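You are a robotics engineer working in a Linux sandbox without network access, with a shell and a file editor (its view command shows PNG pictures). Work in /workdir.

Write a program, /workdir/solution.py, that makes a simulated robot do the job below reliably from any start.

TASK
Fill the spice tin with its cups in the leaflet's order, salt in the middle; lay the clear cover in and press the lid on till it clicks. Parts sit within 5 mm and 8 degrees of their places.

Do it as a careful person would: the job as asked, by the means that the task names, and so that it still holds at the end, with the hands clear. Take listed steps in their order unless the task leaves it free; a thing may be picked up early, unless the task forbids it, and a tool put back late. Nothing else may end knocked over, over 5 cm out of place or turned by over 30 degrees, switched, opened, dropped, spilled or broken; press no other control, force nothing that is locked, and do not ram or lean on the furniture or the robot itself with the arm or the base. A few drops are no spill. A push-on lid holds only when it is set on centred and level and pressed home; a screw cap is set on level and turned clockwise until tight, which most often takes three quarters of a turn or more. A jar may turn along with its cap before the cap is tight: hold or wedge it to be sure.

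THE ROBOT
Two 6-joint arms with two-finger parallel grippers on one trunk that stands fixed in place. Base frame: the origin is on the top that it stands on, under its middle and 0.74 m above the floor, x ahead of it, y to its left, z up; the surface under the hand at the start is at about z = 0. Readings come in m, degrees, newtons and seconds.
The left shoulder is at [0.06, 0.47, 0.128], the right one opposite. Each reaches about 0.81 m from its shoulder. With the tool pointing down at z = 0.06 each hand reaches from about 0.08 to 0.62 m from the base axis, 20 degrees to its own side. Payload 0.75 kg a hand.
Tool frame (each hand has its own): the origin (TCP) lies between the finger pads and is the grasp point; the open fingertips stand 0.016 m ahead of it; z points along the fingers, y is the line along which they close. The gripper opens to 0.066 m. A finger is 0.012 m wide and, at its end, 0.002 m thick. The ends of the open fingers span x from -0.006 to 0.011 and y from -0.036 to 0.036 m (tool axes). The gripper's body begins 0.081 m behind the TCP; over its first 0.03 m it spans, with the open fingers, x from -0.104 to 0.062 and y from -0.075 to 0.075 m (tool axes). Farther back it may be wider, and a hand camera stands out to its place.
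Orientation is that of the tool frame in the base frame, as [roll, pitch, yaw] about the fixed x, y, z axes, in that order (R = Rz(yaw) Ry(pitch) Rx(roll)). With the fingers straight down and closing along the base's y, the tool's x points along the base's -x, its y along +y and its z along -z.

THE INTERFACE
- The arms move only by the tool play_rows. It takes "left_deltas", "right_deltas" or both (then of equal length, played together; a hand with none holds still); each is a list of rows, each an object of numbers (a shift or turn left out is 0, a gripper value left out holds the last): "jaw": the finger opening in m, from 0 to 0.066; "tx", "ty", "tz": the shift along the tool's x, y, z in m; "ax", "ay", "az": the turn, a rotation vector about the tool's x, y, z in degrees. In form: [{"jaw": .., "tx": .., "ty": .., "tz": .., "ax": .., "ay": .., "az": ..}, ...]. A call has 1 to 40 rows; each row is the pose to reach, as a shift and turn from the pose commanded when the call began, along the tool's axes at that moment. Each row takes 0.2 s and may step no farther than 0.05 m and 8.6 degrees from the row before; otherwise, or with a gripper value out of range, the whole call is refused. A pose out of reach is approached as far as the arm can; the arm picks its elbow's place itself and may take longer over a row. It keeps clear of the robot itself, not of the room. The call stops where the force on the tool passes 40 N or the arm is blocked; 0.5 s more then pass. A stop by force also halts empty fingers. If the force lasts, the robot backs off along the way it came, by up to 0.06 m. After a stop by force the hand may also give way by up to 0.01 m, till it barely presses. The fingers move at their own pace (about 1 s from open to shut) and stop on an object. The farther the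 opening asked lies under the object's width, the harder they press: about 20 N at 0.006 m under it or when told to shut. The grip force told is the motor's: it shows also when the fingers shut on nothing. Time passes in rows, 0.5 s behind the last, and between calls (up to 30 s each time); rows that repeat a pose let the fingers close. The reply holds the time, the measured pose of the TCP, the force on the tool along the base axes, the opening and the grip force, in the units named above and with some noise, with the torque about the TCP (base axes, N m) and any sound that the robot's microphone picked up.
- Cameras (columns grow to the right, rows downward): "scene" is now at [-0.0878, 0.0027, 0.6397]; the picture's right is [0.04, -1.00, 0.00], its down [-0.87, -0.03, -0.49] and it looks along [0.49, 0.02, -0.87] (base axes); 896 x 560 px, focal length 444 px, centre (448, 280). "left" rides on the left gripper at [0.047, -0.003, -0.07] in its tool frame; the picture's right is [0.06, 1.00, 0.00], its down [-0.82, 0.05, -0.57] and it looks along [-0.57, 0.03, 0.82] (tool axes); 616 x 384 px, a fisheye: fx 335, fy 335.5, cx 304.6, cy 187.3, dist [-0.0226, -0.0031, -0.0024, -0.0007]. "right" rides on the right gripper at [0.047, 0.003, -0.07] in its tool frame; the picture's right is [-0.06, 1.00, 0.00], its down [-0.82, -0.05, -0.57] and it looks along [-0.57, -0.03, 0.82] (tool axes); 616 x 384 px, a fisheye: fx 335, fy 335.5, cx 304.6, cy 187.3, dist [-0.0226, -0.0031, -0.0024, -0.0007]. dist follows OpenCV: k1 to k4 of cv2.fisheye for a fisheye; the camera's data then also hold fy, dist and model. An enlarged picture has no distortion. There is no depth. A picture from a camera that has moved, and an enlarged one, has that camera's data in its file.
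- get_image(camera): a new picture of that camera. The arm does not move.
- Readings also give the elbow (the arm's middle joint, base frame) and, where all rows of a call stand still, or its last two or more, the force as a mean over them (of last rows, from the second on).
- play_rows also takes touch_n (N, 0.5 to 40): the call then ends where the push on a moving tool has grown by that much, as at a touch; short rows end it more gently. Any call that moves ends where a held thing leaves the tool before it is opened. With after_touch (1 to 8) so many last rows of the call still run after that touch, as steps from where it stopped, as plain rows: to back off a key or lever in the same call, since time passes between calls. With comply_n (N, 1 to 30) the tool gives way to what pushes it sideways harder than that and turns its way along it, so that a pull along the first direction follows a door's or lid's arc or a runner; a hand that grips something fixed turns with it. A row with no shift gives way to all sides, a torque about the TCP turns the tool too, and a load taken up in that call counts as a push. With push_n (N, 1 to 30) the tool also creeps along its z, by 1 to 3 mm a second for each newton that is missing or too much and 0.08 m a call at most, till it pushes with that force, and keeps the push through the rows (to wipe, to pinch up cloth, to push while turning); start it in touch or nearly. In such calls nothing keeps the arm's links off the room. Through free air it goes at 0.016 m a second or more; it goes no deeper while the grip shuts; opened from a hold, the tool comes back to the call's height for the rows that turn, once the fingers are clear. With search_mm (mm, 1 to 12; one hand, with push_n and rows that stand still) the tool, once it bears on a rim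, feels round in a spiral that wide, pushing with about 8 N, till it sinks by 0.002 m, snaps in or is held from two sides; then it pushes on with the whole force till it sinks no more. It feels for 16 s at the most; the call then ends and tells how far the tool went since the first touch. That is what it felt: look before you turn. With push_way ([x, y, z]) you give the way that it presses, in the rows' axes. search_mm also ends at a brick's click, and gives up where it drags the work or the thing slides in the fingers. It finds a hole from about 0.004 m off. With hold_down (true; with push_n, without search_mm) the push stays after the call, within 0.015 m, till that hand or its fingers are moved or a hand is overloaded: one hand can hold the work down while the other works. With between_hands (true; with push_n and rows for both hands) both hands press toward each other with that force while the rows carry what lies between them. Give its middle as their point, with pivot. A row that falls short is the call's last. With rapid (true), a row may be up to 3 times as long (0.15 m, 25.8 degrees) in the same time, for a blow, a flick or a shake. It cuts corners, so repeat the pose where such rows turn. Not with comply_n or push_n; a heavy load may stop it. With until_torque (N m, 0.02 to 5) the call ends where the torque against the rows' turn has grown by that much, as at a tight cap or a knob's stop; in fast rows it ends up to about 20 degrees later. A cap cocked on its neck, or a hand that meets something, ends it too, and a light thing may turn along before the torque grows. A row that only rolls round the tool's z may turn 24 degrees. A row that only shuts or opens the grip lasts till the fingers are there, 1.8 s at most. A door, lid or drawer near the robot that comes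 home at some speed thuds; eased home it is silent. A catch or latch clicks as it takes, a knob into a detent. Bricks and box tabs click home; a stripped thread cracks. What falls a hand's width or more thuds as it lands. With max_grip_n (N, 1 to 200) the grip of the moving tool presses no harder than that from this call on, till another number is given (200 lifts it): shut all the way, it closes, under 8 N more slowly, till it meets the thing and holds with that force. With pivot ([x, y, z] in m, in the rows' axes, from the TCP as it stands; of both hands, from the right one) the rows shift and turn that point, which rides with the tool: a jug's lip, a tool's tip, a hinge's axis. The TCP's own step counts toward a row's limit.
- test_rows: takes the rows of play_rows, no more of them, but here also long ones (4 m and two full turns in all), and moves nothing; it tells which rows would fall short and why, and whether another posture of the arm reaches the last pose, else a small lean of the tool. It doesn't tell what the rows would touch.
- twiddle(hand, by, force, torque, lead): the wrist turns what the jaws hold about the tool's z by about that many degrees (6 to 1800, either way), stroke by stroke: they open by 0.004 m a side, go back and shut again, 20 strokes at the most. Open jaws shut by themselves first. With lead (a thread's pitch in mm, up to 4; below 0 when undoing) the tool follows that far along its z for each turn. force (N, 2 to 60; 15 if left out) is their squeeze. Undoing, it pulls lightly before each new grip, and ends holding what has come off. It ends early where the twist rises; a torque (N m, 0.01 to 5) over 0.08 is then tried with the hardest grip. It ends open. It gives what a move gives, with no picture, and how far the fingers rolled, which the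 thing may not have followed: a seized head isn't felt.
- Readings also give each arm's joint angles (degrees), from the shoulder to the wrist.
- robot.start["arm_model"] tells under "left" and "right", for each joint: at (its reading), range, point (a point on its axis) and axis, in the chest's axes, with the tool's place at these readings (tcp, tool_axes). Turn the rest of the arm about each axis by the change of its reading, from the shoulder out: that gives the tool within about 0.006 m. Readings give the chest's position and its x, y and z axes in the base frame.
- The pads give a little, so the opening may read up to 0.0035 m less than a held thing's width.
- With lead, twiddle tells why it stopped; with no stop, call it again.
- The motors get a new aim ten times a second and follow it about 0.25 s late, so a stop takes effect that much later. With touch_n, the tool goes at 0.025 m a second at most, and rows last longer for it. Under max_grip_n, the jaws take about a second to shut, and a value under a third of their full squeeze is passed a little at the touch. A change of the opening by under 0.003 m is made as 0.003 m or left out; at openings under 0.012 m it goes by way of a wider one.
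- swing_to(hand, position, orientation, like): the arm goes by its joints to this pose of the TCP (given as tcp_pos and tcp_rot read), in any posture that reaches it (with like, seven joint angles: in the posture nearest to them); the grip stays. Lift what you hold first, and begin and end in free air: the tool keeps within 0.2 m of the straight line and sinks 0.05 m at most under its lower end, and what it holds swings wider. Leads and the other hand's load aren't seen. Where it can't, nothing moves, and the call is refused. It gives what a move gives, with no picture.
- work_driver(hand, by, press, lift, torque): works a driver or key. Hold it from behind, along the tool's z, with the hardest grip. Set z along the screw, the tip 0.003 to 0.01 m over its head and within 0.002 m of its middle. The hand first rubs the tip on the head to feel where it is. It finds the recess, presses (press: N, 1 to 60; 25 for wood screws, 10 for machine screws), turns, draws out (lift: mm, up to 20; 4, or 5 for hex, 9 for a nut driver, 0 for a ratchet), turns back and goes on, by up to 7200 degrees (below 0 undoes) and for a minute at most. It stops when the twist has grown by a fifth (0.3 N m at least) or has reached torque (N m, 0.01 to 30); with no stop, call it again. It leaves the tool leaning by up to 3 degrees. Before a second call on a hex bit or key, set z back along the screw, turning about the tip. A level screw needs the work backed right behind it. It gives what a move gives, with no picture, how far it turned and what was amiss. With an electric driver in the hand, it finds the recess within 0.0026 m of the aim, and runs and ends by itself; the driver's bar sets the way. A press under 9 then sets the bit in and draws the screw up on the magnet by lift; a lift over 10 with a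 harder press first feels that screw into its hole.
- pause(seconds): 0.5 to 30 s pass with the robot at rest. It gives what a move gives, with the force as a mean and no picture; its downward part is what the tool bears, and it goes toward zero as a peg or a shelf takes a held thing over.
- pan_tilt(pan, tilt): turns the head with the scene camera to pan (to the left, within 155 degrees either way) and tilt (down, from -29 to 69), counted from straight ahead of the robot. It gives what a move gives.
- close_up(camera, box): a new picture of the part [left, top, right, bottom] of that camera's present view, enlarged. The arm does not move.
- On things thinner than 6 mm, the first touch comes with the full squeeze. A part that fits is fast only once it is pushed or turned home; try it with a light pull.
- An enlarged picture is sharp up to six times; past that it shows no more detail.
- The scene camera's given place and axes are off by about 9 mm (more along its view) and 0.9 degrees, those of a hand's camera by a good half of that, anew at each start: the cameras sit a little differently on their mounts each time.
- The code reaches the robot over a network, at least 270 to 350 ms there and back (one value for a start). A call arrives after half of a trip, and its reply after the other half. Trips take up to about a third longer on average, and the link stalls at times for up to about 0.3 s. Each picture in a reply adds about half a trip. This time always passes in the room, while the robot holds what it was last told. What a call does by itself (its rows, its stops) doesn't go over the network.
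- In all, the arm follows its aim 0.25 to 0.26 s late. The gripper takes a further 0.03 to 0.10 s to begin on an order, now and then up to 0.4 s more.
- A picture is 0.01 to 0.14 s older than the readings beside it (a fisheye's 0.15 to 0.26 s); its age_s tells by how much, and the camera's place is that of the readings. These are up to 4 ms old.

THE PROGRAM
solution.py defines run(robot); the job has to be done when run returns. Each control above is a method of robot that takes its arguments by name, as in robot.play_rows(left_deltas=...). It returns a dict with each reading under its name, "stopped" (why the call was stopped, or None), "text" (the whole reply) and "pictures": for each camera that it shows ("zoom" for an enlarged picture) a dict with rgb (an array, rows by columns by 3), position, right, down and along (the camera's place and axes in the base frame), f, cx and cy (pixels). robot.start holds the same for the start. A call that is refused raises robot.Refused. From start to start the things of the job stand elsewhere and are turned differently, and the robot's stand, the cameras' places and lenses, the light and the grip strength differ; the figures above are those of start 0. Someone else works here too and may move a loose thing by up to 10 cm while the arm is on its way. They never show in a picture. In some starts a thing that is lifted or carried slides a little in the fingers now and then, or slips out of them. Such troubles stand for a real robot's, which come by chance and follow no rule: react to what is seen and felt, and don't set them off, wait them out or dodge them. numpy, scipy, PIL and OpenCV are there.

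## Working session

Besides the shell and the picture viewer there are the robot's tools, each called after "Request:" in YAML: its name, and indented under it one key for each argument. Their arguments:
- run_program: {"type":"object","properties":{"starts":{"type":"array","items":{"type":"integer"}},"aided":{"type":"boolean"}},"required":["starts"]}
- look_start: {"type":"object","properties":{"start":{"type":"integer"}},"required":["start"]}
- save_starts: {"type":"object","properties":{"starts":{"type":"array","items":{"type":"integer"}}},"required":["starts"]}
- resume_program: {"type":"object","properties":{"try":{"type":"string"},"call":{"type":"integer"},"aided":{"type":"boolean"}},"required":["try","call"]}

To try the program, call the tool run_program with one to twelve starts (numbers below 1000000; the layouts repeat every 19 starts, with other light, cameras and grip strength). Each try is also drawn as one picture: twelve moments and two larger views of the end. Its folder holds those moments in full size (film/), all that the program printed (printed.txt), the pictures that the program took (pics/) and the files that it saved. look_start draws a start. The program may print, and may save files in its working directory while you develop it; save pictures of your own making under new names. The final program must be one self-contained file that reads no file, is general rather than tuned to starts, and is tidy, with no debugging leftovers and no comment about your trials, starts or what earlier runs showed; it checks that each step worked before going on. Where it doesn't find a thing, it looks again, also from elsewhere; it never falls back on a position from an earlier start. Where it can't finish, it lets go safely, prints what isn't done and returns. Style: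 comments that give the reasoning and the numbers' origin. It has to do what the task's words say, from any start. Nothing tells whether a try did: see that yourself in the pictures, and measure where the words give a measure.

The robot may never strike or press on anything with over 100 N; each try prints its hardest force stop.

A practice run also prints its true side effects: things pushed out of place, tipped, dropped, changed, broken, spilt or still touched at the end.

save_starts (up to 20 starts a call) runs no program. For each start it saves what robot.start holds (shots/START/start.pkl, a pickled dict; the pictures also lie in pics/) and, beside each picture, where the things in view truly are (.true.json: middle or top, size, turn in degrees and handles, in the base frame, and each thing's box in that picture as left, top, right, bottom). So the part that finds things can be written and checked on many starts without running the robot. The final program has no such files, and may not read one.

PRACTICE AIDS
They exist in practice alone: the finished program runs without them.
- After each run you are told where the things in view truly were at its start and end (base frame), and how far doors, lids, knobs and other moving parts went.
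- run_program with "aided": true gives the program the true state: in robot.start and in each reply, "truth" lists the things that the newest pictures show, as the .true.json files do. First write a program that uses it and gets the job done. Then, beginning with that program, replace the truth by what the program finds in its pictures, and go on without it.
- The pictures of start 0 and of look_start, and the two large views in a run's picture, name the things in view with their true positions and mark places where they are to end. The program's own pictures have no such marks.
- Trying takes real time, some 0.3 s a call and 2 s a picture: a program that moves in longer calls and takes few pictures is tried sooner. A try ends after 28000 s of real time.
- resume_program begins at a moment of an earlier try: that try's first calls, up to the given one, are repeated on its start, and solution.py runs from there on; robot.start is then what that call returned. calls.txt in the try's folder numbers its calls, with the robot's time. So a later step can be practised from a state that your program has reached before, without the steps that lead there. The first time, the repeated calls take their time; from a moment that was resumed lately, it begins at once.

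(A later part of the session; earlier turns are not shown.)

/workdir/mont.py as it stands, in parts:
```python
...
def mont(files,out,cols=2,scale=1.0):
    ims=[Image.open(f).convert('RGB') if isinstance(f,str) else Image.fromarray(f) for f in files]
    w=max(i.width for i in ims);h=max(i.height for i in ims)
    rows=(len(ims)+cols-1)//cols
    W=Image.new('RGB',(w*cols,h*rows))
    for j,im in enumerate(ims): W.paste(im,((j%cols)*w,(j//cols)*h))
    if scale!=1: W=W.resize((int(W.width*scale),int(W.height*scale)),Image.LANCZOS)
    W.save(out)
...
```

```bash
cd /workdir && cat vis1.py mont.py && cat an9.py && cat solution.py
```

```text
import numpy as np, cv2, json
from PIL import Image
from scipy.ndimage import gaussian_filter1d, maximum_filter1d
from scipy.spatial.transform import Rotation as Rot
UP=np.array([0,0,1.])
def unit(v): return v/np.linalg.norm(v,axis=-1,keepdims=True)
def turn(v): return Rot.from_rotvec(v,degrees=True).as_matrix()
def loadpic(f):
    p=json.load(open(f.replace('.png','.json'))); p={k:(np.array(v) if isinstance(v,list) else v) for k,v in p.items()}
    p['rgb']=np.array(Image.open(f).convert('RGB')); return p
class View:
    def __init__(s,p):
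        s.p=np.array(p['position'],float); s.R=Rot.from_matrix(np.array([p['right'],p['down'],p['along']]).T).as_matrix()
        s.f=np.array([p['f'],p.get('fy',p['f'])]); s.c=np.array([p['cx'],p['cy']])-0.5; s.k=p.get('dist') if p.get('model')=='fisheye' else None
        s.rgb=p['rgb']; s.im=cv2.GaussianBlur(p['rgb'].astype(np.float32),(0,0),0.7)
    def proj(s,X):
        Y=(np.asarray(X)-s.p)@s.R
        if s.k is None: return Y[...,:2]/Y[...,2:]*s.f+s.c
        r=np.linalg.norm(Y[...,:2],axis=-1)+1e-12; t=np.arctan2(r,Y[...,2]); k=s.k
        td=t*(1+k[0]*t**2+k[1]*t**4+k[2]*t**6+k[3]*t**8)
        return Y[...,:2]*(td/r)[...,None]*s.f+s.c
    def samp(s,U):
        U=U.astype(np.float32)
        return cv2.remap(s.im,U[...,0],U[...,1],cv2.INTER_LINEAR,borderMode=cv2.BORDER_CONSTANT,borderValue=(np.nan,)*3)
def ring(c,n,r,a):
    u=unit(np.cross([0,1.,0],n)); v=np.cross(n,u)
    return c+r*(np.cos(a)[:,None]*u+np.sin(a)[:,None]*v)
STEP=0.5
def edges(view,P,nu,span):
    s=np.arange(-span,span+1e-6,STEP); tau=nu[:,::-1]*[1,-1]
    U=P[:,None]+s[None,:,None]*nu[:,None]
    A=[view.samp(U+k*tau[:,None]) for k in (-1.2,0,1.2)]
    I=sum(A)/3; scale=np.sqrt(I.mean(-1)+20)/10
    G=np.nan_to_num(np.gradient(I,STEP,axis=1)/scale[...,None]); M=np.linalg.norm(G,axis=-1)/1.73
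    T=np.nan_to_num(np.linalg.norm(A[2]-A[0],axis=-1)/2.4/scale/1.73)
    pk=np.zeros(M.shape,bool); pk[:,1:-1]=(M[:,1:-1]>M[:,:-2])&(M[:,1:-1]>=M[:,2:])&(M[:,:-2]>0)&(M[:,2:]>0)
    pk&=(M>1.2)&(T<0.5*M+0.5)
    i,j=np.nonzero(pk); a,b,c=M[i,j-1],M[i,j],M[i,j+1]
    return i,s[j]+STEP*0.5*(a-c)/(a-2*b+c),b/(b+3),G[i,j].sum(-1)>0
def fit_rings(view,model,sigma,spans,N=120,rng=np.random.default_rng(0),dbg=None):
    """model(x)-> list of (c,n,r_in,r_out)"""
    sigma=np.array(sigma,float); d=len(sigma); x=np.zeros(d); a=np.linspace(0,2*np.pi,N,endpoint=False)
    def pts(x,w,da=0): return np.vstack([view.proj(ring(c,n,r0+w*(r1-r0),a+da)) for c,n,r0,r1 in model(x*sigma)])
    for span in spans:
        P=pts(x,.5); t=unit(pts(x,.5,1e-3)-P); nu=t[:,::-1]*[1,-1]
        h=((pts(x,1)-pts(x,0))*nu).sum(1)/2; nu=nu*np.sign(h)[:,None]; h=np.abs(h)
        J=np.stack([((pts(x+1e-3*e,.5)-P)*nu).sum(1)*1e3 for e in np.eye(d)],1)
        i,s,w,rise=edges(view,P,nu,np.ceil(span+h.max()+2))
        # each edge votes for the band's middle as inner and as outer edge
        I=np.r_[i,i]; S=np.r_[s+h[i],s-h[i]]; W=np.r_[w*np.where(rise,1,.5),w*np.where(rise,.5,1)]
        k=np.abs(S)<=span; I,S,W=I[k],S[k],W[k]
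        if len(I)<10: return x*sigma,0,None
        tol=max(0.6,span/14)
        best=[np.zeros(d)]
        if span>3:
            nb=int(2*span/STEP)+3; tab=np.zeros((len(P),nb)); col=np.rint((S+span)/STEP).astype(int)+1
            np.add.at(tab,(I,col),W); tab=gaussian_filter1d(tab,tol/STEP,axis=1,mode='constant')*tol/STEP*2.5; tab=np.minimum(tab,1.6)
            pr=tab[I,col]**2*W; K=rng.choice(len(I),(1500,d),p=pr/pr.sum())
            JJ=J[I[K]]/tol; H=JJ.transpose(0,2,1)@JJ+np.eye(d)
            X=np.linalg.solve(H,(JJ.transpose(0,2,1)@(S[K]/tol)[...,None])-x[:,None])[...,0]
            C=np.clip(np.rint((X@J.T+span)/STEP).astype(int)+1,0,nb-1)
            sc=tab[np.arange(len(P)),C].sum(1)-((X+x)**2).sum(1)*0.5
            best+=list(X[np.argsort(-sc)[:12]])
        out=[]
        for dx in best:
            for tt in [2*tol,1.5*tol,tol,tol,tol,tol]:
                g=W*np.exp(-0.5*((S-J[I]@dx)/tt)**2); JW=J[I].T*g/tt**2
                H=JW@J[I]+np.eye(d); dx=np.linalg.solve(H,JW@S-x)
            g=W*np.exp(-0.5*((S-J[I]@dx)/tol)**2); per=np.minimum(np.bincount(I,g,len(P)),1.6)
            out.append((per.sum()-0.5*((x+dx)**2).sum(),dx,per,H))
        _,dx,per,H=max(out,key=lambda o:o[0]); x=x+dx
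    return x*sigma,per.reshape(-1,N),np.linalg.inv(H)*np.outer(sigma,sigma)
def draw(view,rings,img=None,col=(0,255,0)):
    img=view.rgb.copy() if img is None else img
    for c,n,r0,r1 in rings:
        for r in (r0,r1):
            for u in view.proj(ring(c,n,r,np.linspace(0,6.283,60))):
                if 0<=u[0]<img.shape[1]-1 and 0<=u[1]<img.shape[0]-1: img[int(round(u[1])),int(round(u[0]))]=col
    return img
import sys
from PIL import Image
def mont(files,out,cols=2,scale=1.0):
    ims=[Image.open(f).convert('RGB') if isinstance(f,str) else Image.fromarray(f) for f in files]
    w=max(i.width for i in ims);h=max(i.height for i in ims)
    rows=(len(ims)+cols-1)//cols
    W=Image.new('RGB',(w*cols,h*rows))
    for j,im in enumerate(ims): W.paste(im,((j%cols)*w,(j//cols)*h))
    if scale!=1: W=W.resize((int(W.width*scale),int(W.height*scale)),Image.LANCZOS)
    W.save(out)
if __name__=='__main__':
    mont(sys.argv[4:],sys.argv[1],int(sys.argv[2]),float(sys.argv[3]))
from vis1 import *
from mont import mont
np.set_printoptions(precision=4,suppress=True,linewidth=200)
P='runs/003_start0/pics/'
v=View(loadpic(P+'011_zoom.png')); c0=np.array([0.32,-0.005,0.074])
m=lambda x:[(c0+x[:3],unit(UP+np.r_[x[3:5],0]),0.0889,0.0915)]
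x,per,C=fit_rings(v,m,[.01]*3+[.02,.02],[40,15,6,3,2]); c,n=m(x)[0][:2]; print(c,n,per.mean())
Rc=Rot.align_vectors([UP],[n])[0].as_matrix()
def fix(f):
    v=View(loadpic(P+f)); v.p=c0+Rc@(v.p-c); v.R=Rc@v.R; return v
def edgefit(v,c,r,z,span=8,freer=True):
    m=lambda x:[(np.r_[c[:2]+x[:2],z],UP,r+x[2],r+x[2]+1e-6)]
    x,per,C=fit_rings(v,m,[.004,.004,.003],[span,4,2]); print('  ',m(x)[0][0],'r',round(r+x[2],4),'q',round(per.mean(),2)); return m(x)
v=fix('013_zoom.png'); c=np.array([0.413,-0.237]); R=[]
for r,z in [(0.091,0.020),(0.072,0.020),(0.013,0.046)]: R+=edgefit(v,c,r,z,12)
a=draw(v,R)[100:460,240:660]
v=fix('012_zoom.png'); c=np.array([0.429,0.279]); R=[]
for r,z in [(0.0865,0.015),(0.007,0.030)]: R+=edgefit(v,c,r,z,12)
b=draw(v,R)[100:460,250:670]
mont([a,b],'pics/a.png',2,2)
# leaflet: big circle of the last panel
v=fix('010_zoom.png')
def ray(v,u): return unit(v.R@np.r_[(np.array(u)-v.c)/v.f,1])
for u in [(736,1054-560),(20,1050-560)]:
    d=ray(v,u); print('foot',v.p+d*(0-v.p[2])/d[2])
d=ray(v,(555,290)); n0=np.array([-np.cos(.35),0,np.sin(.35)]); t=(np.array([.5285,0,0])-v.p)@n0/(d@n0); cl=v.p+t*d
m=lambda x:[(cl+np.r_[0,x[:2]]+[x[1]*.364,0,0],unit(n0+np.r_[0,x[2:4]]),.044+x[4],.044+x[4]+1e-6)]
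x,per,C=fit_rings(v,m,[.004,.004,.1,.1,.003],[20,8,4,2]); print(m(x),per.mean())
import numpy as np, pickle
from scipy.spatial.transform import Rotation as Rot
np.set_printoptions(precision=4,suppress=True,linewidth=200)
def rpy(a): return Rot.from_euler('xyz',a,degrees=True).as_matrix()
def torpy(R): return [float(v) for v in Rot.from_matrix(R).as_euler('xyz',degrees=True)]
def rv(R): return Rot.from_matrix(R).as_rotvec(degrees=True)
def fromrv(v): return Rot.from_rotvec(v,degrees=True).as_matrix()
def down(yaw,lean=0):
    # yaw: direction the camera looks toward (tool -x); lean: fingers point that way
    return fromrv([0,0,yaw])@rpy([180,0,180])@fromrv([0,-lean,0])
class Arm:
    def __init__(s,robot,side,log):
        s.robot=robot; s.side=side; s.log=log; s.take(robot.start); s.cp=s.p.copy(); s.cR=s.R.copy()
    def take(s,r):
        s.r=r; s.p=np.array(r[s.side+'_tcp_pos']); s.R=rpy(r[s.side+'_tcp_rot']); s.q=np.array(r[s.side+'_joint angles']); s.F=np.array(r[s.side+'_ft_force'])
    def swing(s,p,R):
        r=s.robot.swing_to(hand=s.side,position=[float(v) for v in p],orientation=torpy(R)); s.take(r); s.cp=np.array(p,float); s.cR=R.copy(); return r
    def rows(s,poses,jaw=None,**kw):
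        rows=[]
        for p,R in poses:
            d=s.cR.T@(np.array(p)-s.cp); a=rv(s.cR.T@R)
            row=dict(zip(['tx','ty','tz','ax','ay','az'],[float(v) for v in (*d,*a)]))
            if jaw is not None: row['jaw']=jaw
            rows.append(row)
        r=s.robot.play_rows(**{s.side+'_deltas':rows},**kw); s.take(r); s.cp=np.array(poses[-1][0],float); s.cR=poses[-1][1].copy(); return r
    def line(s,p,R=None,step=0.03,astep=8,hold=0,**kw):
        p=np.array(p,float); R=s.cR if R is None else R
        a=rv(s.cR.T@R); n=int(max(1,np.ceil(np.linalg.norm(p-s.cp)/step),np.ceil(np.linalg.norm(a)/astep)))
        return s.rows([(s.cp+(p-s.cp)*k/n,s.cR@fromrv(a*k/n)) for k in range(1,n+1)]+[(p,R)]*hold,**kw)
    def show(s,tag=''):
        print(tag,'t',s.r['t'],'cmd',s.cp,'err mm',np.round((s.p-s.cp)*1000,1),'deg',np.round(rv(s.R@s.cR.T),1),'q',s.q,'F',s.F,'op',s.r[s.side+'_opening'],s.r['stopped'],list(s.r['pictures']))
    def snap(s,tag=''):
        r=s.robot.get_image(camera=s.side)
        pic=r['pictures'][s.side]
        s.log.append(dict(tag=tag,side=s.side,p=s.p,R=s.R,q=s.q,cp=s.cp,cR=s.cR,F=s.F,pic=pic,truth=r.get('truth')))
        return pic
def proj(p, X):
    d=np.array(X)-p['position']
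    return np.array([p['cx']+p['f']*(d@p['right'])/(d@p['along']), p['cy']+p['f']*(d@p['down'])/(d@p['along'])])
def run(robot):
    log=[]
    L=Arm(robot,'left',log); A=Arm(robot,'right',log)
    A.swing([0.26,-0.58,0.25],down(-29))
    L.swing([0.26,0.58,0.25],down(29))
    robot.pan_tilt(pan=0,tilt=52)
    r=robot.get_image(camera='scene'); p=r['pictures']['scene']
    def zoom(pts):
        U=np.array([proj(p,x) for x in pts]); return robot.close_up(camera='scene',box=[float(v) for v in (*U.min(0),*U.max(0))])
    for x0,x1 in ((0.0,0.28),(0.22,0.56)):
        for y0,y1 in ((-0.5,0.05),(-0.05,0.5)):
            zoom([(x,y,0.04) for x in (x0,x1) for y in (y0,y1)])
    zoom([(x,y,z) for x,z in ((0.43,0),(0.62,0.2)) for y in (-0.28,0.26)])
    if abs(robot.start['left_tcp_pos'][0]-0.2973)<1e-3:
        cam=p['position']; c=np.array([0.25,-0.1,0.25]); v=c-cam; v/=np.linalg.norm(v)
        z=np.cross(v,[0,0,1.]); z=-z/np.linalg.norm(z); w=np.cross(z,v)
        for R in (np.array([-v,np.cross(z,-v),z]).T,np.array([w,np.cross(z,w),z]).T):
            try: A.swing(c,R)
            except robot.Refused as e: print(e); continue
            A.show(); r=zoom([c+z*a+w*b for a in (-0.2,0.04) for b in (-0.11,0.11)])
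            log.append(dict(p=A.p,R=A.R,pic=r['pictures']['zoom']))
        pickle.dump(log,open('log.pkl','wb'))
```

View /workdir/start0/pics/000_scene.png

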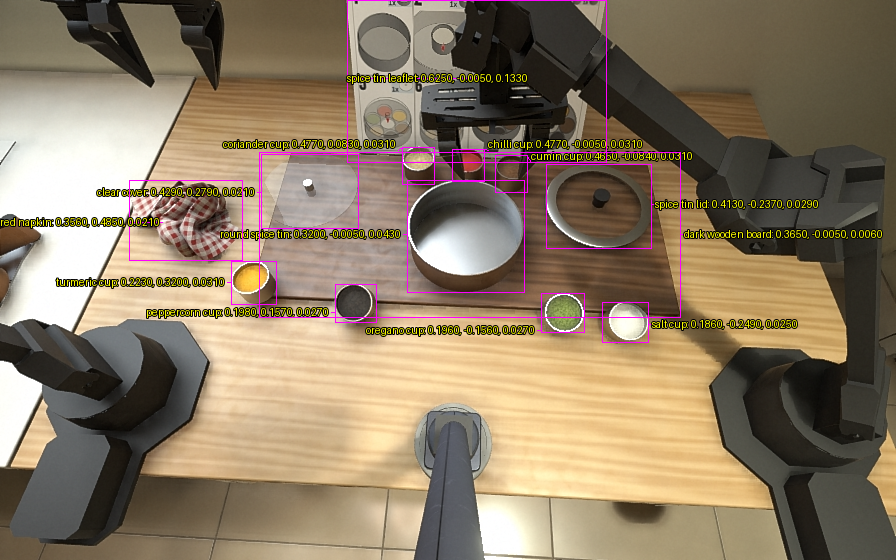

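```bash
cd /workdir && python3 - <<'E'
import json,glob,numpy as np
for s in range(19):
    T={}
    for f in glob.glob(f'shots/{s}/pics/*.true.json'):
        d=json.load(open(f))
        if s==0 and 'scene' in f: print(json.dumps(d)[:900])
        for t in (d if isinstance(d,list) else d.get('things',d)):
            T[t['name']]=t
    def g(n):
        for k in T:
            if n in k:
                t=T[k]; p=t.get('middle',t.get('top')); return '(%4d,%4d,%2d)'%tuple(round(v*1000) for v in p)
        return '      ?       '
    print('%2d'%s,*[n[:3]+g(n) for n in ['round spice','salt','oregano','chilli','turmeric','cumin','pepperc','coriander','cover','tin lid']])
E
ls runs runs/003_start0/pics runs/009_start0/pics
```

```text
{"time_s": 0.0, "things": [{"name": "round spice tin", "centre": [0.32, -0.005, 0.043], "size": [0.183, 0.183, 0.062], "yaw": -90.0, "tilt": 0, "foot_top_z": [0.012, 0.074], "box": [407, 180, 524, 292]}, {"name": "salt cup", "centre": [0.186, -0.249, 0.025], "size": [0.057, 0.057, 0.038], "yaw": 154.0, "tilt": 16, "foot_top_z": [-0.003, 0.054], "box": [602, 302, 648, 342]}, {"name": "turmeric cup", "centre": [0.223, 0.32, 0.031], "size": [0.057, 0.057, 0.038], "yaw": 165.0, "tilt": 0, "foot_top_z": [0.012, 0.05], "box": [231, 261, 276, 304]}, {"name": "chilli cup", "centre": [0.477, -0.005, 0.031], "size": [0.057, 0.057, 0.038], "yaw": -90.0, "tilt": 0, "foot_top_z": [0.012, 0.05], "box": [452, 149, 484, 181]}, {"name": "oregano cup", "centre": [0.196, -0.156, 0.027], "size": [0.057, 0.057, 0.038], "yaw": 119.0, "tilt": 21, "foot_top_z": [-0.005, 0.059], "box": [541, 293, 584, 332]}, {"n
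runs:
002_start0
003_start0
004_start10
005_start0
006_start0
007_start17
007_start9
008_start17
009_start0
009_start1
009_start2
009_start3

runs/003_start0/pics:
000_left.json
000_left.png
000_right.json
000_right.png
000_scene.json
000_scene.png
005_scene.json
005_scene.png
006_zoom.json
006_zoom.png
007_zoom.json
007_zoom.png
008_zoom.json
008_zoom.png
009_zoom.json
009_zoom.png
010_zoom.json
010_zoom.png
011_zoom.json
011_zoom.png
012_zoom.json
012_zoom.png
013_zoom.json
013_zoom.png
014_zoom.json
014_zoom.png
015_zoom.json
015_zoom.png
017_zoom.json
017_zoom.png

runs/009_start0/pics:
000_left.json
000_left.png
000_right.json
000_right.png
000_scene.json
000_scene.png
005_scene.json
005_scene.png
006_zoom.json
006_zoom.png
007_zoom.json
007_zoom.png
008_zoom.json
008_zoom.png
009_zoom.json
009_zoom.png
010_zoom.json
010_zoom.png
013_zoom.json
013_zoom.png
015_zoom.json
015_zoom.pngTraceback (most recent call last):
  File "<stdin>", line 14, in <module>
  File "<stdin>", line 12, in g
TypeError: 'NoneType' object is not iterable
```

```bash
cd /workdir && python3 mont.py pics/a.png 2 0.9 runs/009_start0/pics/010_zoom.png runs/003_start0/pics/011_zoom.png runs/003_start0/pics/012_zoom.png runs/003_start0/pics/013_zoom.png
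```

```text
(no output)
```

View /workdir/pics/a.png

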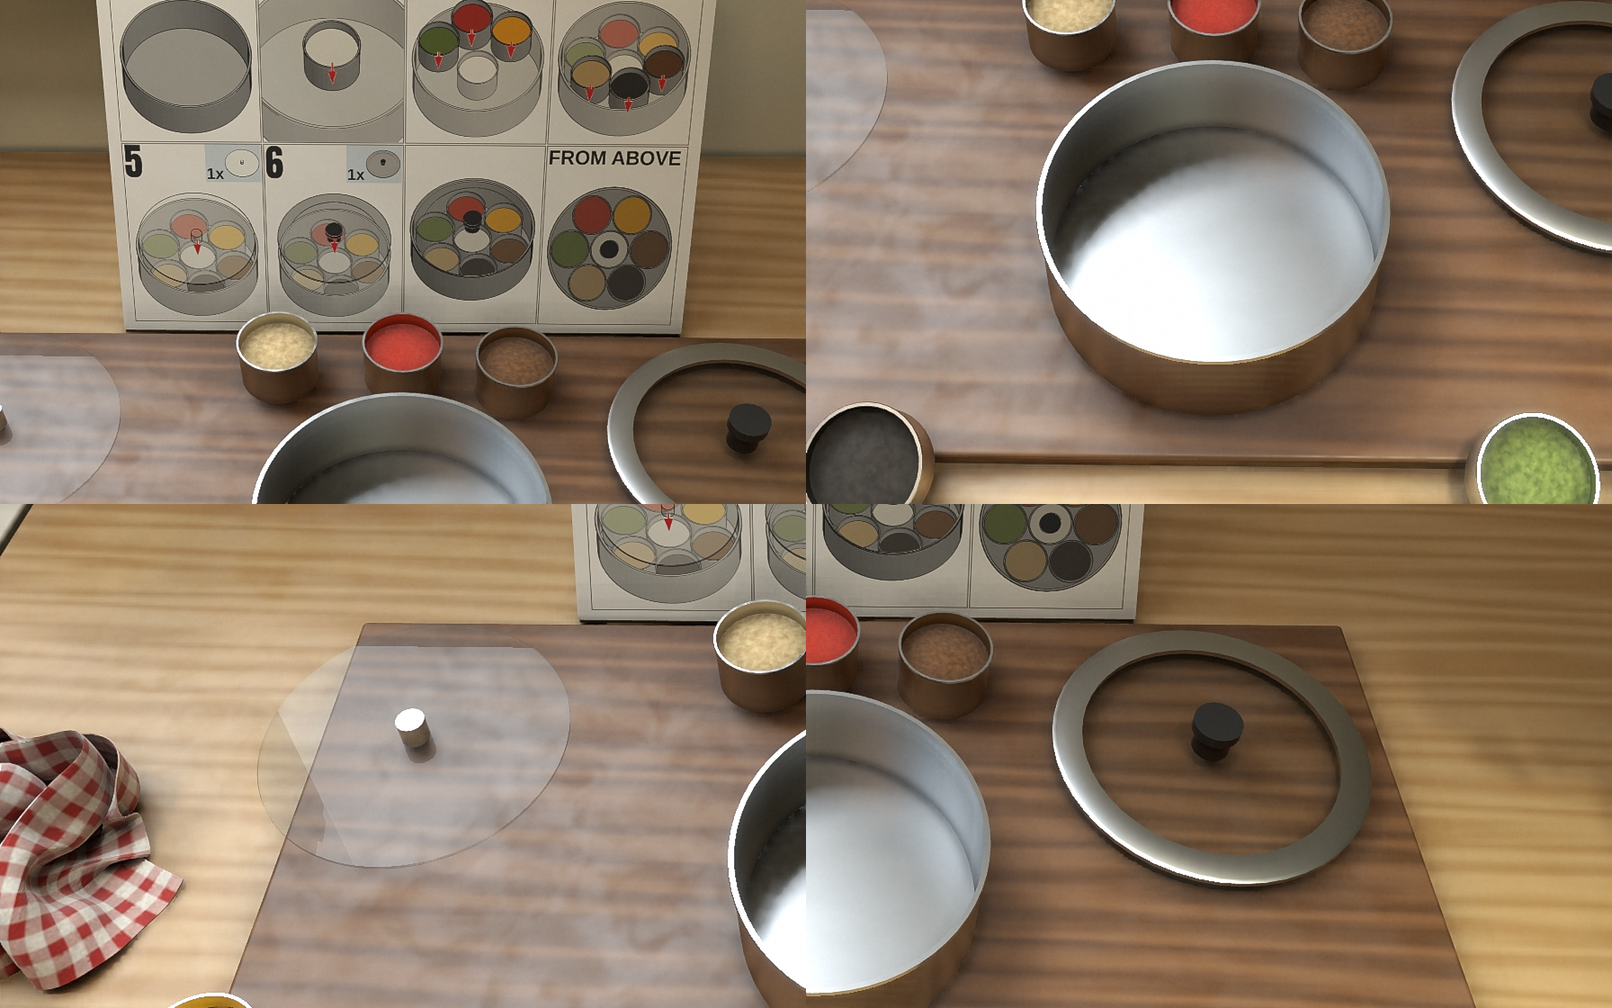

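```bash
cd /workdir && python3 - <<'E'
import json,glob,numpy as np
for s in range(19):
    T={}
    for f in glob.glob(f'shots/{s}/pics/*.true.json'):
        d=json.load(open(f))
        for t in d['things']: T[t['name']]=t
    def g(n):
        for k in T:
            if n in k:
                t=T[k]; p=t['centre']; return '(%3d,%4d%s)'%(round(p[0]*1000),round(p[1]*1000),' t%2d'%t['tilt'] if t.get('tilt') else '    ')
        return '      ?       '
    print('%2d'%s,*[n[:2]+g(n) for n in ['round spice','salt','oregano','chilli','turmeric','cumin','pepperc','coriander','cover','tin lid']])
E
sed -i 's/^v=fix(.013_zoom.png.); c=np.array/v=fix("013_zoom.png"); cc=np.array/; s/^v=fix(.012_zoom.png.); c=np.array/v=fix("012_zoom.png"); cc=np.array/; s/edgefit(v,c,r,z,12)/edgefit(v,cc,r,z,12)/' an9.py && python3 an9.py
```

```text
 0 ro(320,  -5    ) sa(186,-249 t16) or(196,-156 t21) ch(477,  -5    ) tu(223, 320    ) cu(465, -84    ) pe(198, 157 t23) co(477,  83    ) co(429, 279    ) ti(413,-237    )
 1 ro(220,  -5    ) sa( 61,-161    ) or( 95,-303 t20) ch(377,  -5    ) tu(135, 282    ) cu(377, -93    ) pe( 64, 153    ) co(377,  83    ) co(313, 227    ) ti(277,-298    )
 2 ro(320,  45    ) sa(171,-200    ) or(216,-112    ) ch(474,  32    ) tu(192, 328 t18) cu(477, -43    ) pe(233, 220    ) co(477, 133    ) co(413, 277    ) ti(413,-187    )
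 3 ro(320, -55    ) sa(172,-336    ) or(220,-212    ) ch(477, -55    ) tu(163, 196    ) cu(477,-143    ) pe(163,  84    ) co(477,  33    ) co(374, 210    ) ti(413,-287    )
 4 ro(270,  -5    ) sa(144,-311 t19) or(185,-224    ) ch(427, -54    ) tu(232, 189    ) cu(400,-176    ) pe(122, 247    ) co(427,  83    ) co(363, 227    ) ti(342,-330    )
 5 ro(320, -55    ) sa(178,-345    ) or(191,-209 t18) ch(477, -55    ) tu(214, 249    ) cu(477,-143    ) pe(262, 135    ) co(477,  33    ) co(413, 177    ) ti(413,-287    )
 6 ro(320,  -5    ) sa(170,-194    ) or(194,-302 t19) ch(477,  -5    ) tu(242, 144    ) cu(477, -93    ) pe(168, 279    ) co(458,  87    ) co(413, 227    ) ti(413,-237    )
 7 ro(320, -55    ) sa(272,-380    ) or(185,-204 t15) ch(477, -55    ) tu(193, 247 t19) cu(477,-143    ) pe(172, 121    ) co(477,  33    ) co(411, 195    ) ti(413,-287    )
 8 ro(316, -58    ) sa(238,-335    ) or(255,-210    ) ch(473, -59    ) tu(265, 114    ) cu(473,-147    ) pe(169,  96    ) co(474,  29    ) co(411, 173    ) ti(435,-387 t 8)
 9 ro(320, -55    ) sa(213,-355    ) or(161,-137    ) ch(477, -55    ) tu(237, 246    ) cu(477,-143    ) pe(161,  94    ) co(477,  33    ) co(413, 177    ) ti(413,-287    )
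10 ro(315, -27    ) sa(264,-316    ) or(179,-226    ) ch(477, -55    ) tu(274, 264    ) cu(477,-143    ) pe(186, 177 t15) co(477,  33    ) co(413, 177    ) ti(413,-287    )
11 ro(267,  43    ) sa(201,-288    ) or(149,-118 t27) ch(406,  51    ) tu(205, 317    ) cu(425, -44    ) pe(219, 211    ) co(424, 132    ) co(360, 275    ) ti(361,-189    )
12 ro(320, -55    ) sa(234,-372    ) or(161,-121    ) ch(477, -55    ) tu(259, 255    ) cu(477,-143    ) pe(174,  35    ) co(477,  33    ) co(413, 177    ) ti(413,-287    )
13 ro(270,  -5    ) sa(187,-337    ) or(145,-209 t20) ch(427,  -5    ) tu(201, 346 t24) cu(427, -93    ) pe(189, 195    ) co(427,  83    ) co(363, 227    ) ti(363,-237    )
14 ro(320, -55    ) sa(264,-359    ) or(223,-203    ) ch(477, -55    ) tu(176, 109    ) cu(477,-143    ) pe(258, 160    ) co(477,  33    ) co(413, 177    ) ti(413,-287    )
15 ro(315, -60    ) sa(210,-385    ) or(245,-215    ) ch(472, -61    ) tu(193, 265 t20) cu(472,-149    ) pe(228, 111    ) co(462,  25    ) co(411, 171    ) ti(406,-293    )
16 ro(270,  -5    ) sa(143,-254 t19) or(145,-153 t20) ch(427,  -5    ) tu(117, 205    ) cu(427, -93    ) pe(198, 314    ) co(427,  83    ) co(363, 227    ) ti(363,-237    )
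17 ro(320, -55    ) sa(229,-359    ) or(165, -95    ) ch(477, -55    ) tu(175,  45    ) cu(477,-143    ) pe(161, 148    ) co(477,  33    ) co(333, 197    ) ti(413,-287    )
18 ro(320, -55    ) sa(175, -73    ) or(215,-342    ) ch(477, -55    ) tu(191, 253 t17) cu(477,-143    ) pe(278, 301 t19) co(477,  33    ) co(413, 177    ) ti(413,-287    )
[ 0.3357 -0.0072  0.0697] [-0.0165  0.0005  0.9999] 1.2218769503506275
   [ 0.4118 -0.2408  0.02  ] r 0.0923 q 1.15
   [ 0.4127 -0.2414  0.02  ] r 0.0748 q 1.19
   [ 0.4106 -0.2404  0.046 ] r 0.014 q 1.16
   [0.4333 0.281  0.015 ] r 0.0875 q 0.84
   [0.4335 0.281  0.03  ] r 0.0082 q 1.35
foot [ 0.5325 -0.2213  0.    ]
foot [0.5344 0.0021 0.    ]
[(array([ 0.5532, -0.1586,  0.0676]), array([-0.8666,  0.0062,  0.4989]), np.float64(0.0454692377543407), np.float64(0.0454702377543407))] 1.376802244096455
```

View /workdir/pics/a.png

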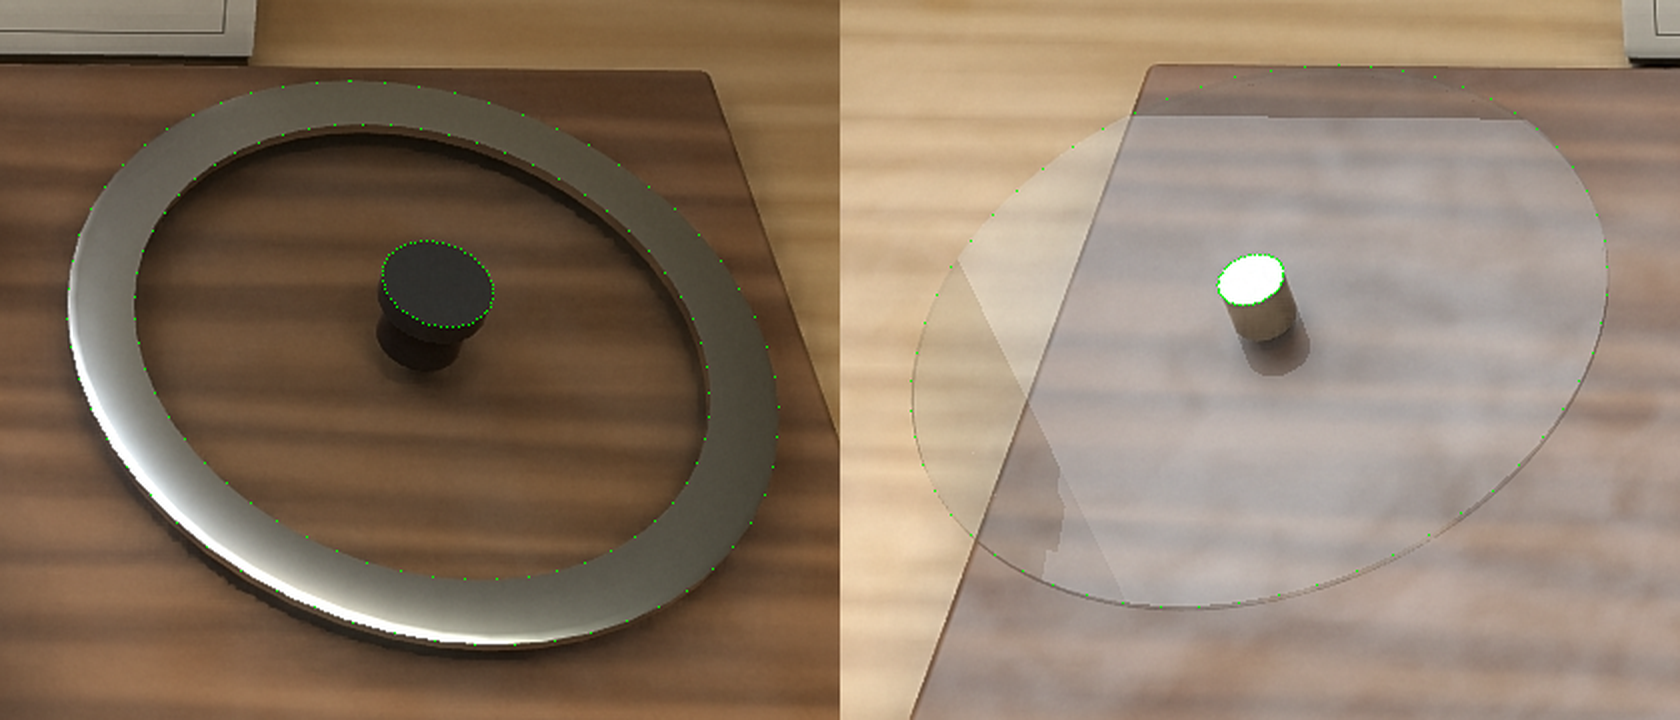

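```bash
cd /workdir
python3 - <<'E'
import pickle,numpy as np,cv2
from mont import mont
np.set_printoptions(precision=4,suppress=True,linewidth=200)
D=pickle.load(open('runs/007_start9/log.pkl','rb'))
for s in ('right','left'):
    print(s,{k:np.round(v,4).tolist() for k,v in D['model'][s].items() if not isinstance(v,str)})
L=D['log']; print(len(L),[(l['side'][0],l['tag']) for l in L])
ims=[]
for s in ('right','left'):
    P=[l['pic']['rgb'] for l in L if l['side']==s]
    if P: ims+= [P[0],np.percentile(np.array(P),80,axis=0).astype(np.uint8)]
mont(ims,'pics/a.png',2,1.3)
E
cat an8.py | head -50
```

```text
src=open('an4.py').read()
src=src[:src.index("    th2=least")]
src=src.replace("        if len(th)>12:","        if False:").replace("pt=e['p']+p1-p0","pt=e['p']+p1-p0+(extra(q,th[12:],e,J) if len(th)>12 else 0)").replace("np.array([1,1,1,3,3,3,4,4,4,.5,.5,.5,3,3,10])","np.array([1,1,1,3,3,3,4,4,4,.5,.5,.5,5,5,5,5,5,5])")
src+='''
    for name,ex,n in [('base',lambda q,t,e,J:t*1e-3,3),('gain',lambda q,t,e,J:J[:3,:3]@(t*1e-2*np.radians(q[:3]-[50,0,90])),3)]:
        extra=ex
        th2=least_squares(res,np.r_[th,np.zeros(n)],loss='soft_l1').x
        print(name,np.round(th2,2).tolist(),'rms',np.sqrt((res(th2,True)**2).mean(0))*[1e3,1e3,1e3,57,57])
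    print([[t['centre'] for t in e['truth'] if t['name']==e['tag']] for e in log if 'oreg' in e['tag']][:3])
'''
exec(src)Traceback (most recent call last):
  File "<stdin>", line 6, in <module>
    return _wrapfunc(a, 'round', decimals=decimals, out=out)
    return _wrapit(obj, method, *args, **kwds)
    result = getattr(arr, method)(*args, **kwds)
numpy._core._exceptions._UFuncOutputCastingError: Cannot cast ufunc 'multiply' output from dtype('float64') to dtype('bool') with casting rule 'same_kind'
```

View /workdir/pics/a.png

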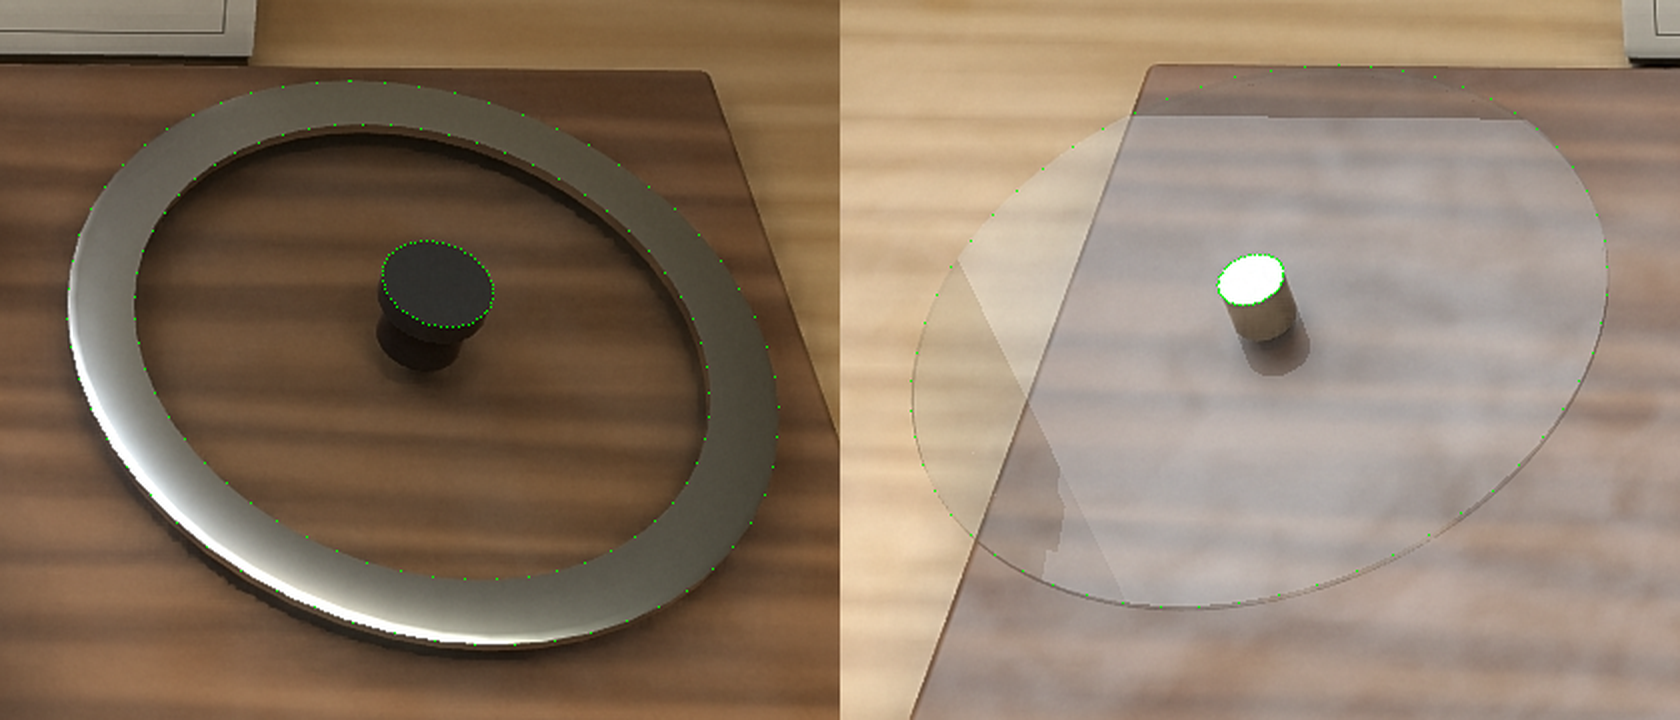

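```bash
cd /workdir && rm pics/a.png; python3 - <<'E'
import pickle,numpy as np,cv2
from mont import mont
D=pickle.load(open('runs/007_start9/log.pkl','rb'))
for s in ('right',):
    print(s,D['model'][s])
print({k:v for k,v in D['model'].items() if k not in('left','right')})
L=D['log']; print(len(L),[l['side'][0]+l['tag'][:3] for l in L])
ims=[]
for s in ('right','left'):
    P=[l['pic']['rgb'] for l in L if l['side']==s]
    if P: ims+= [P[0],np.percentile(np.array(P),80,axis=0).astype(np.uint8)]
mont(ims,'pics/a.png',2,1.2)
E
```

```text
right {'at': [54.45, 31.12, 0.0, 43.71, 0.05, 106.15, 54.17], 'range': [[-175.0, 175.0], [-104.0, 70.0], [0.0, 0.0], [2.0, 178.0], [-175.0, 175.0], [-105.0, 126.0], [-175.0, 175.0]], 'point': [[0.06, -0.47, -0.048], [0.06, -0.47, 0.0], [0.06, -0.47, 0.0], [0.1798, -0.3024, 0.2261], [0.292, -0.1453, 0.2784], [0.3482, -0.0668, 0.3046], [0.3471, -0.0682, 0.1999]], 'axis': [[0.0, 0.0, 1.0], [-0.8136, 0.5815, 0.0], [0.0, 0.0, 0.0], [-0.8136, 0.5815, 0.0], [0.5612, 0.7852, 0.2617], [-0.8137, 0.5813, 0.0008], [-0.0106, -0.0135, -0.9999]], 'slides': [False, False, False, False, False, False, False], 'tcp': [0.3461, -0.0695, 0.1049], 'tool_axes': [[-0.9999, -0.0041, 0.0098], [-0.0042, 0.9999, -0.0134], [-0.0098, -0.0135, -0.9999]]}
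{}
46 ['rrou', 'rrou', 'rrou', 'rrou', 'rrou', 'rrou', 'rrou', 'rsal', 'rsal', 'rsal', 'rsal', 'rsal', 'rsal', 'rsal', 'rsal', 'rchi', 'rchi', 'rore', 'rore', 'rore', 'rore', 'rore', 'rore', 'rore', 'rore', 'rcum', 'lrou', 'lrou', 'ltur', 'ltur', 'ltur', 'ltur', 'ltur', 'ltur', 'ltur', 'ltur', 'lcor', 'lcor', 'lpep', 'lpep', 'lpep', 'lpep', 'lpep', 'lpep', 'lpep', 'lpep']
```

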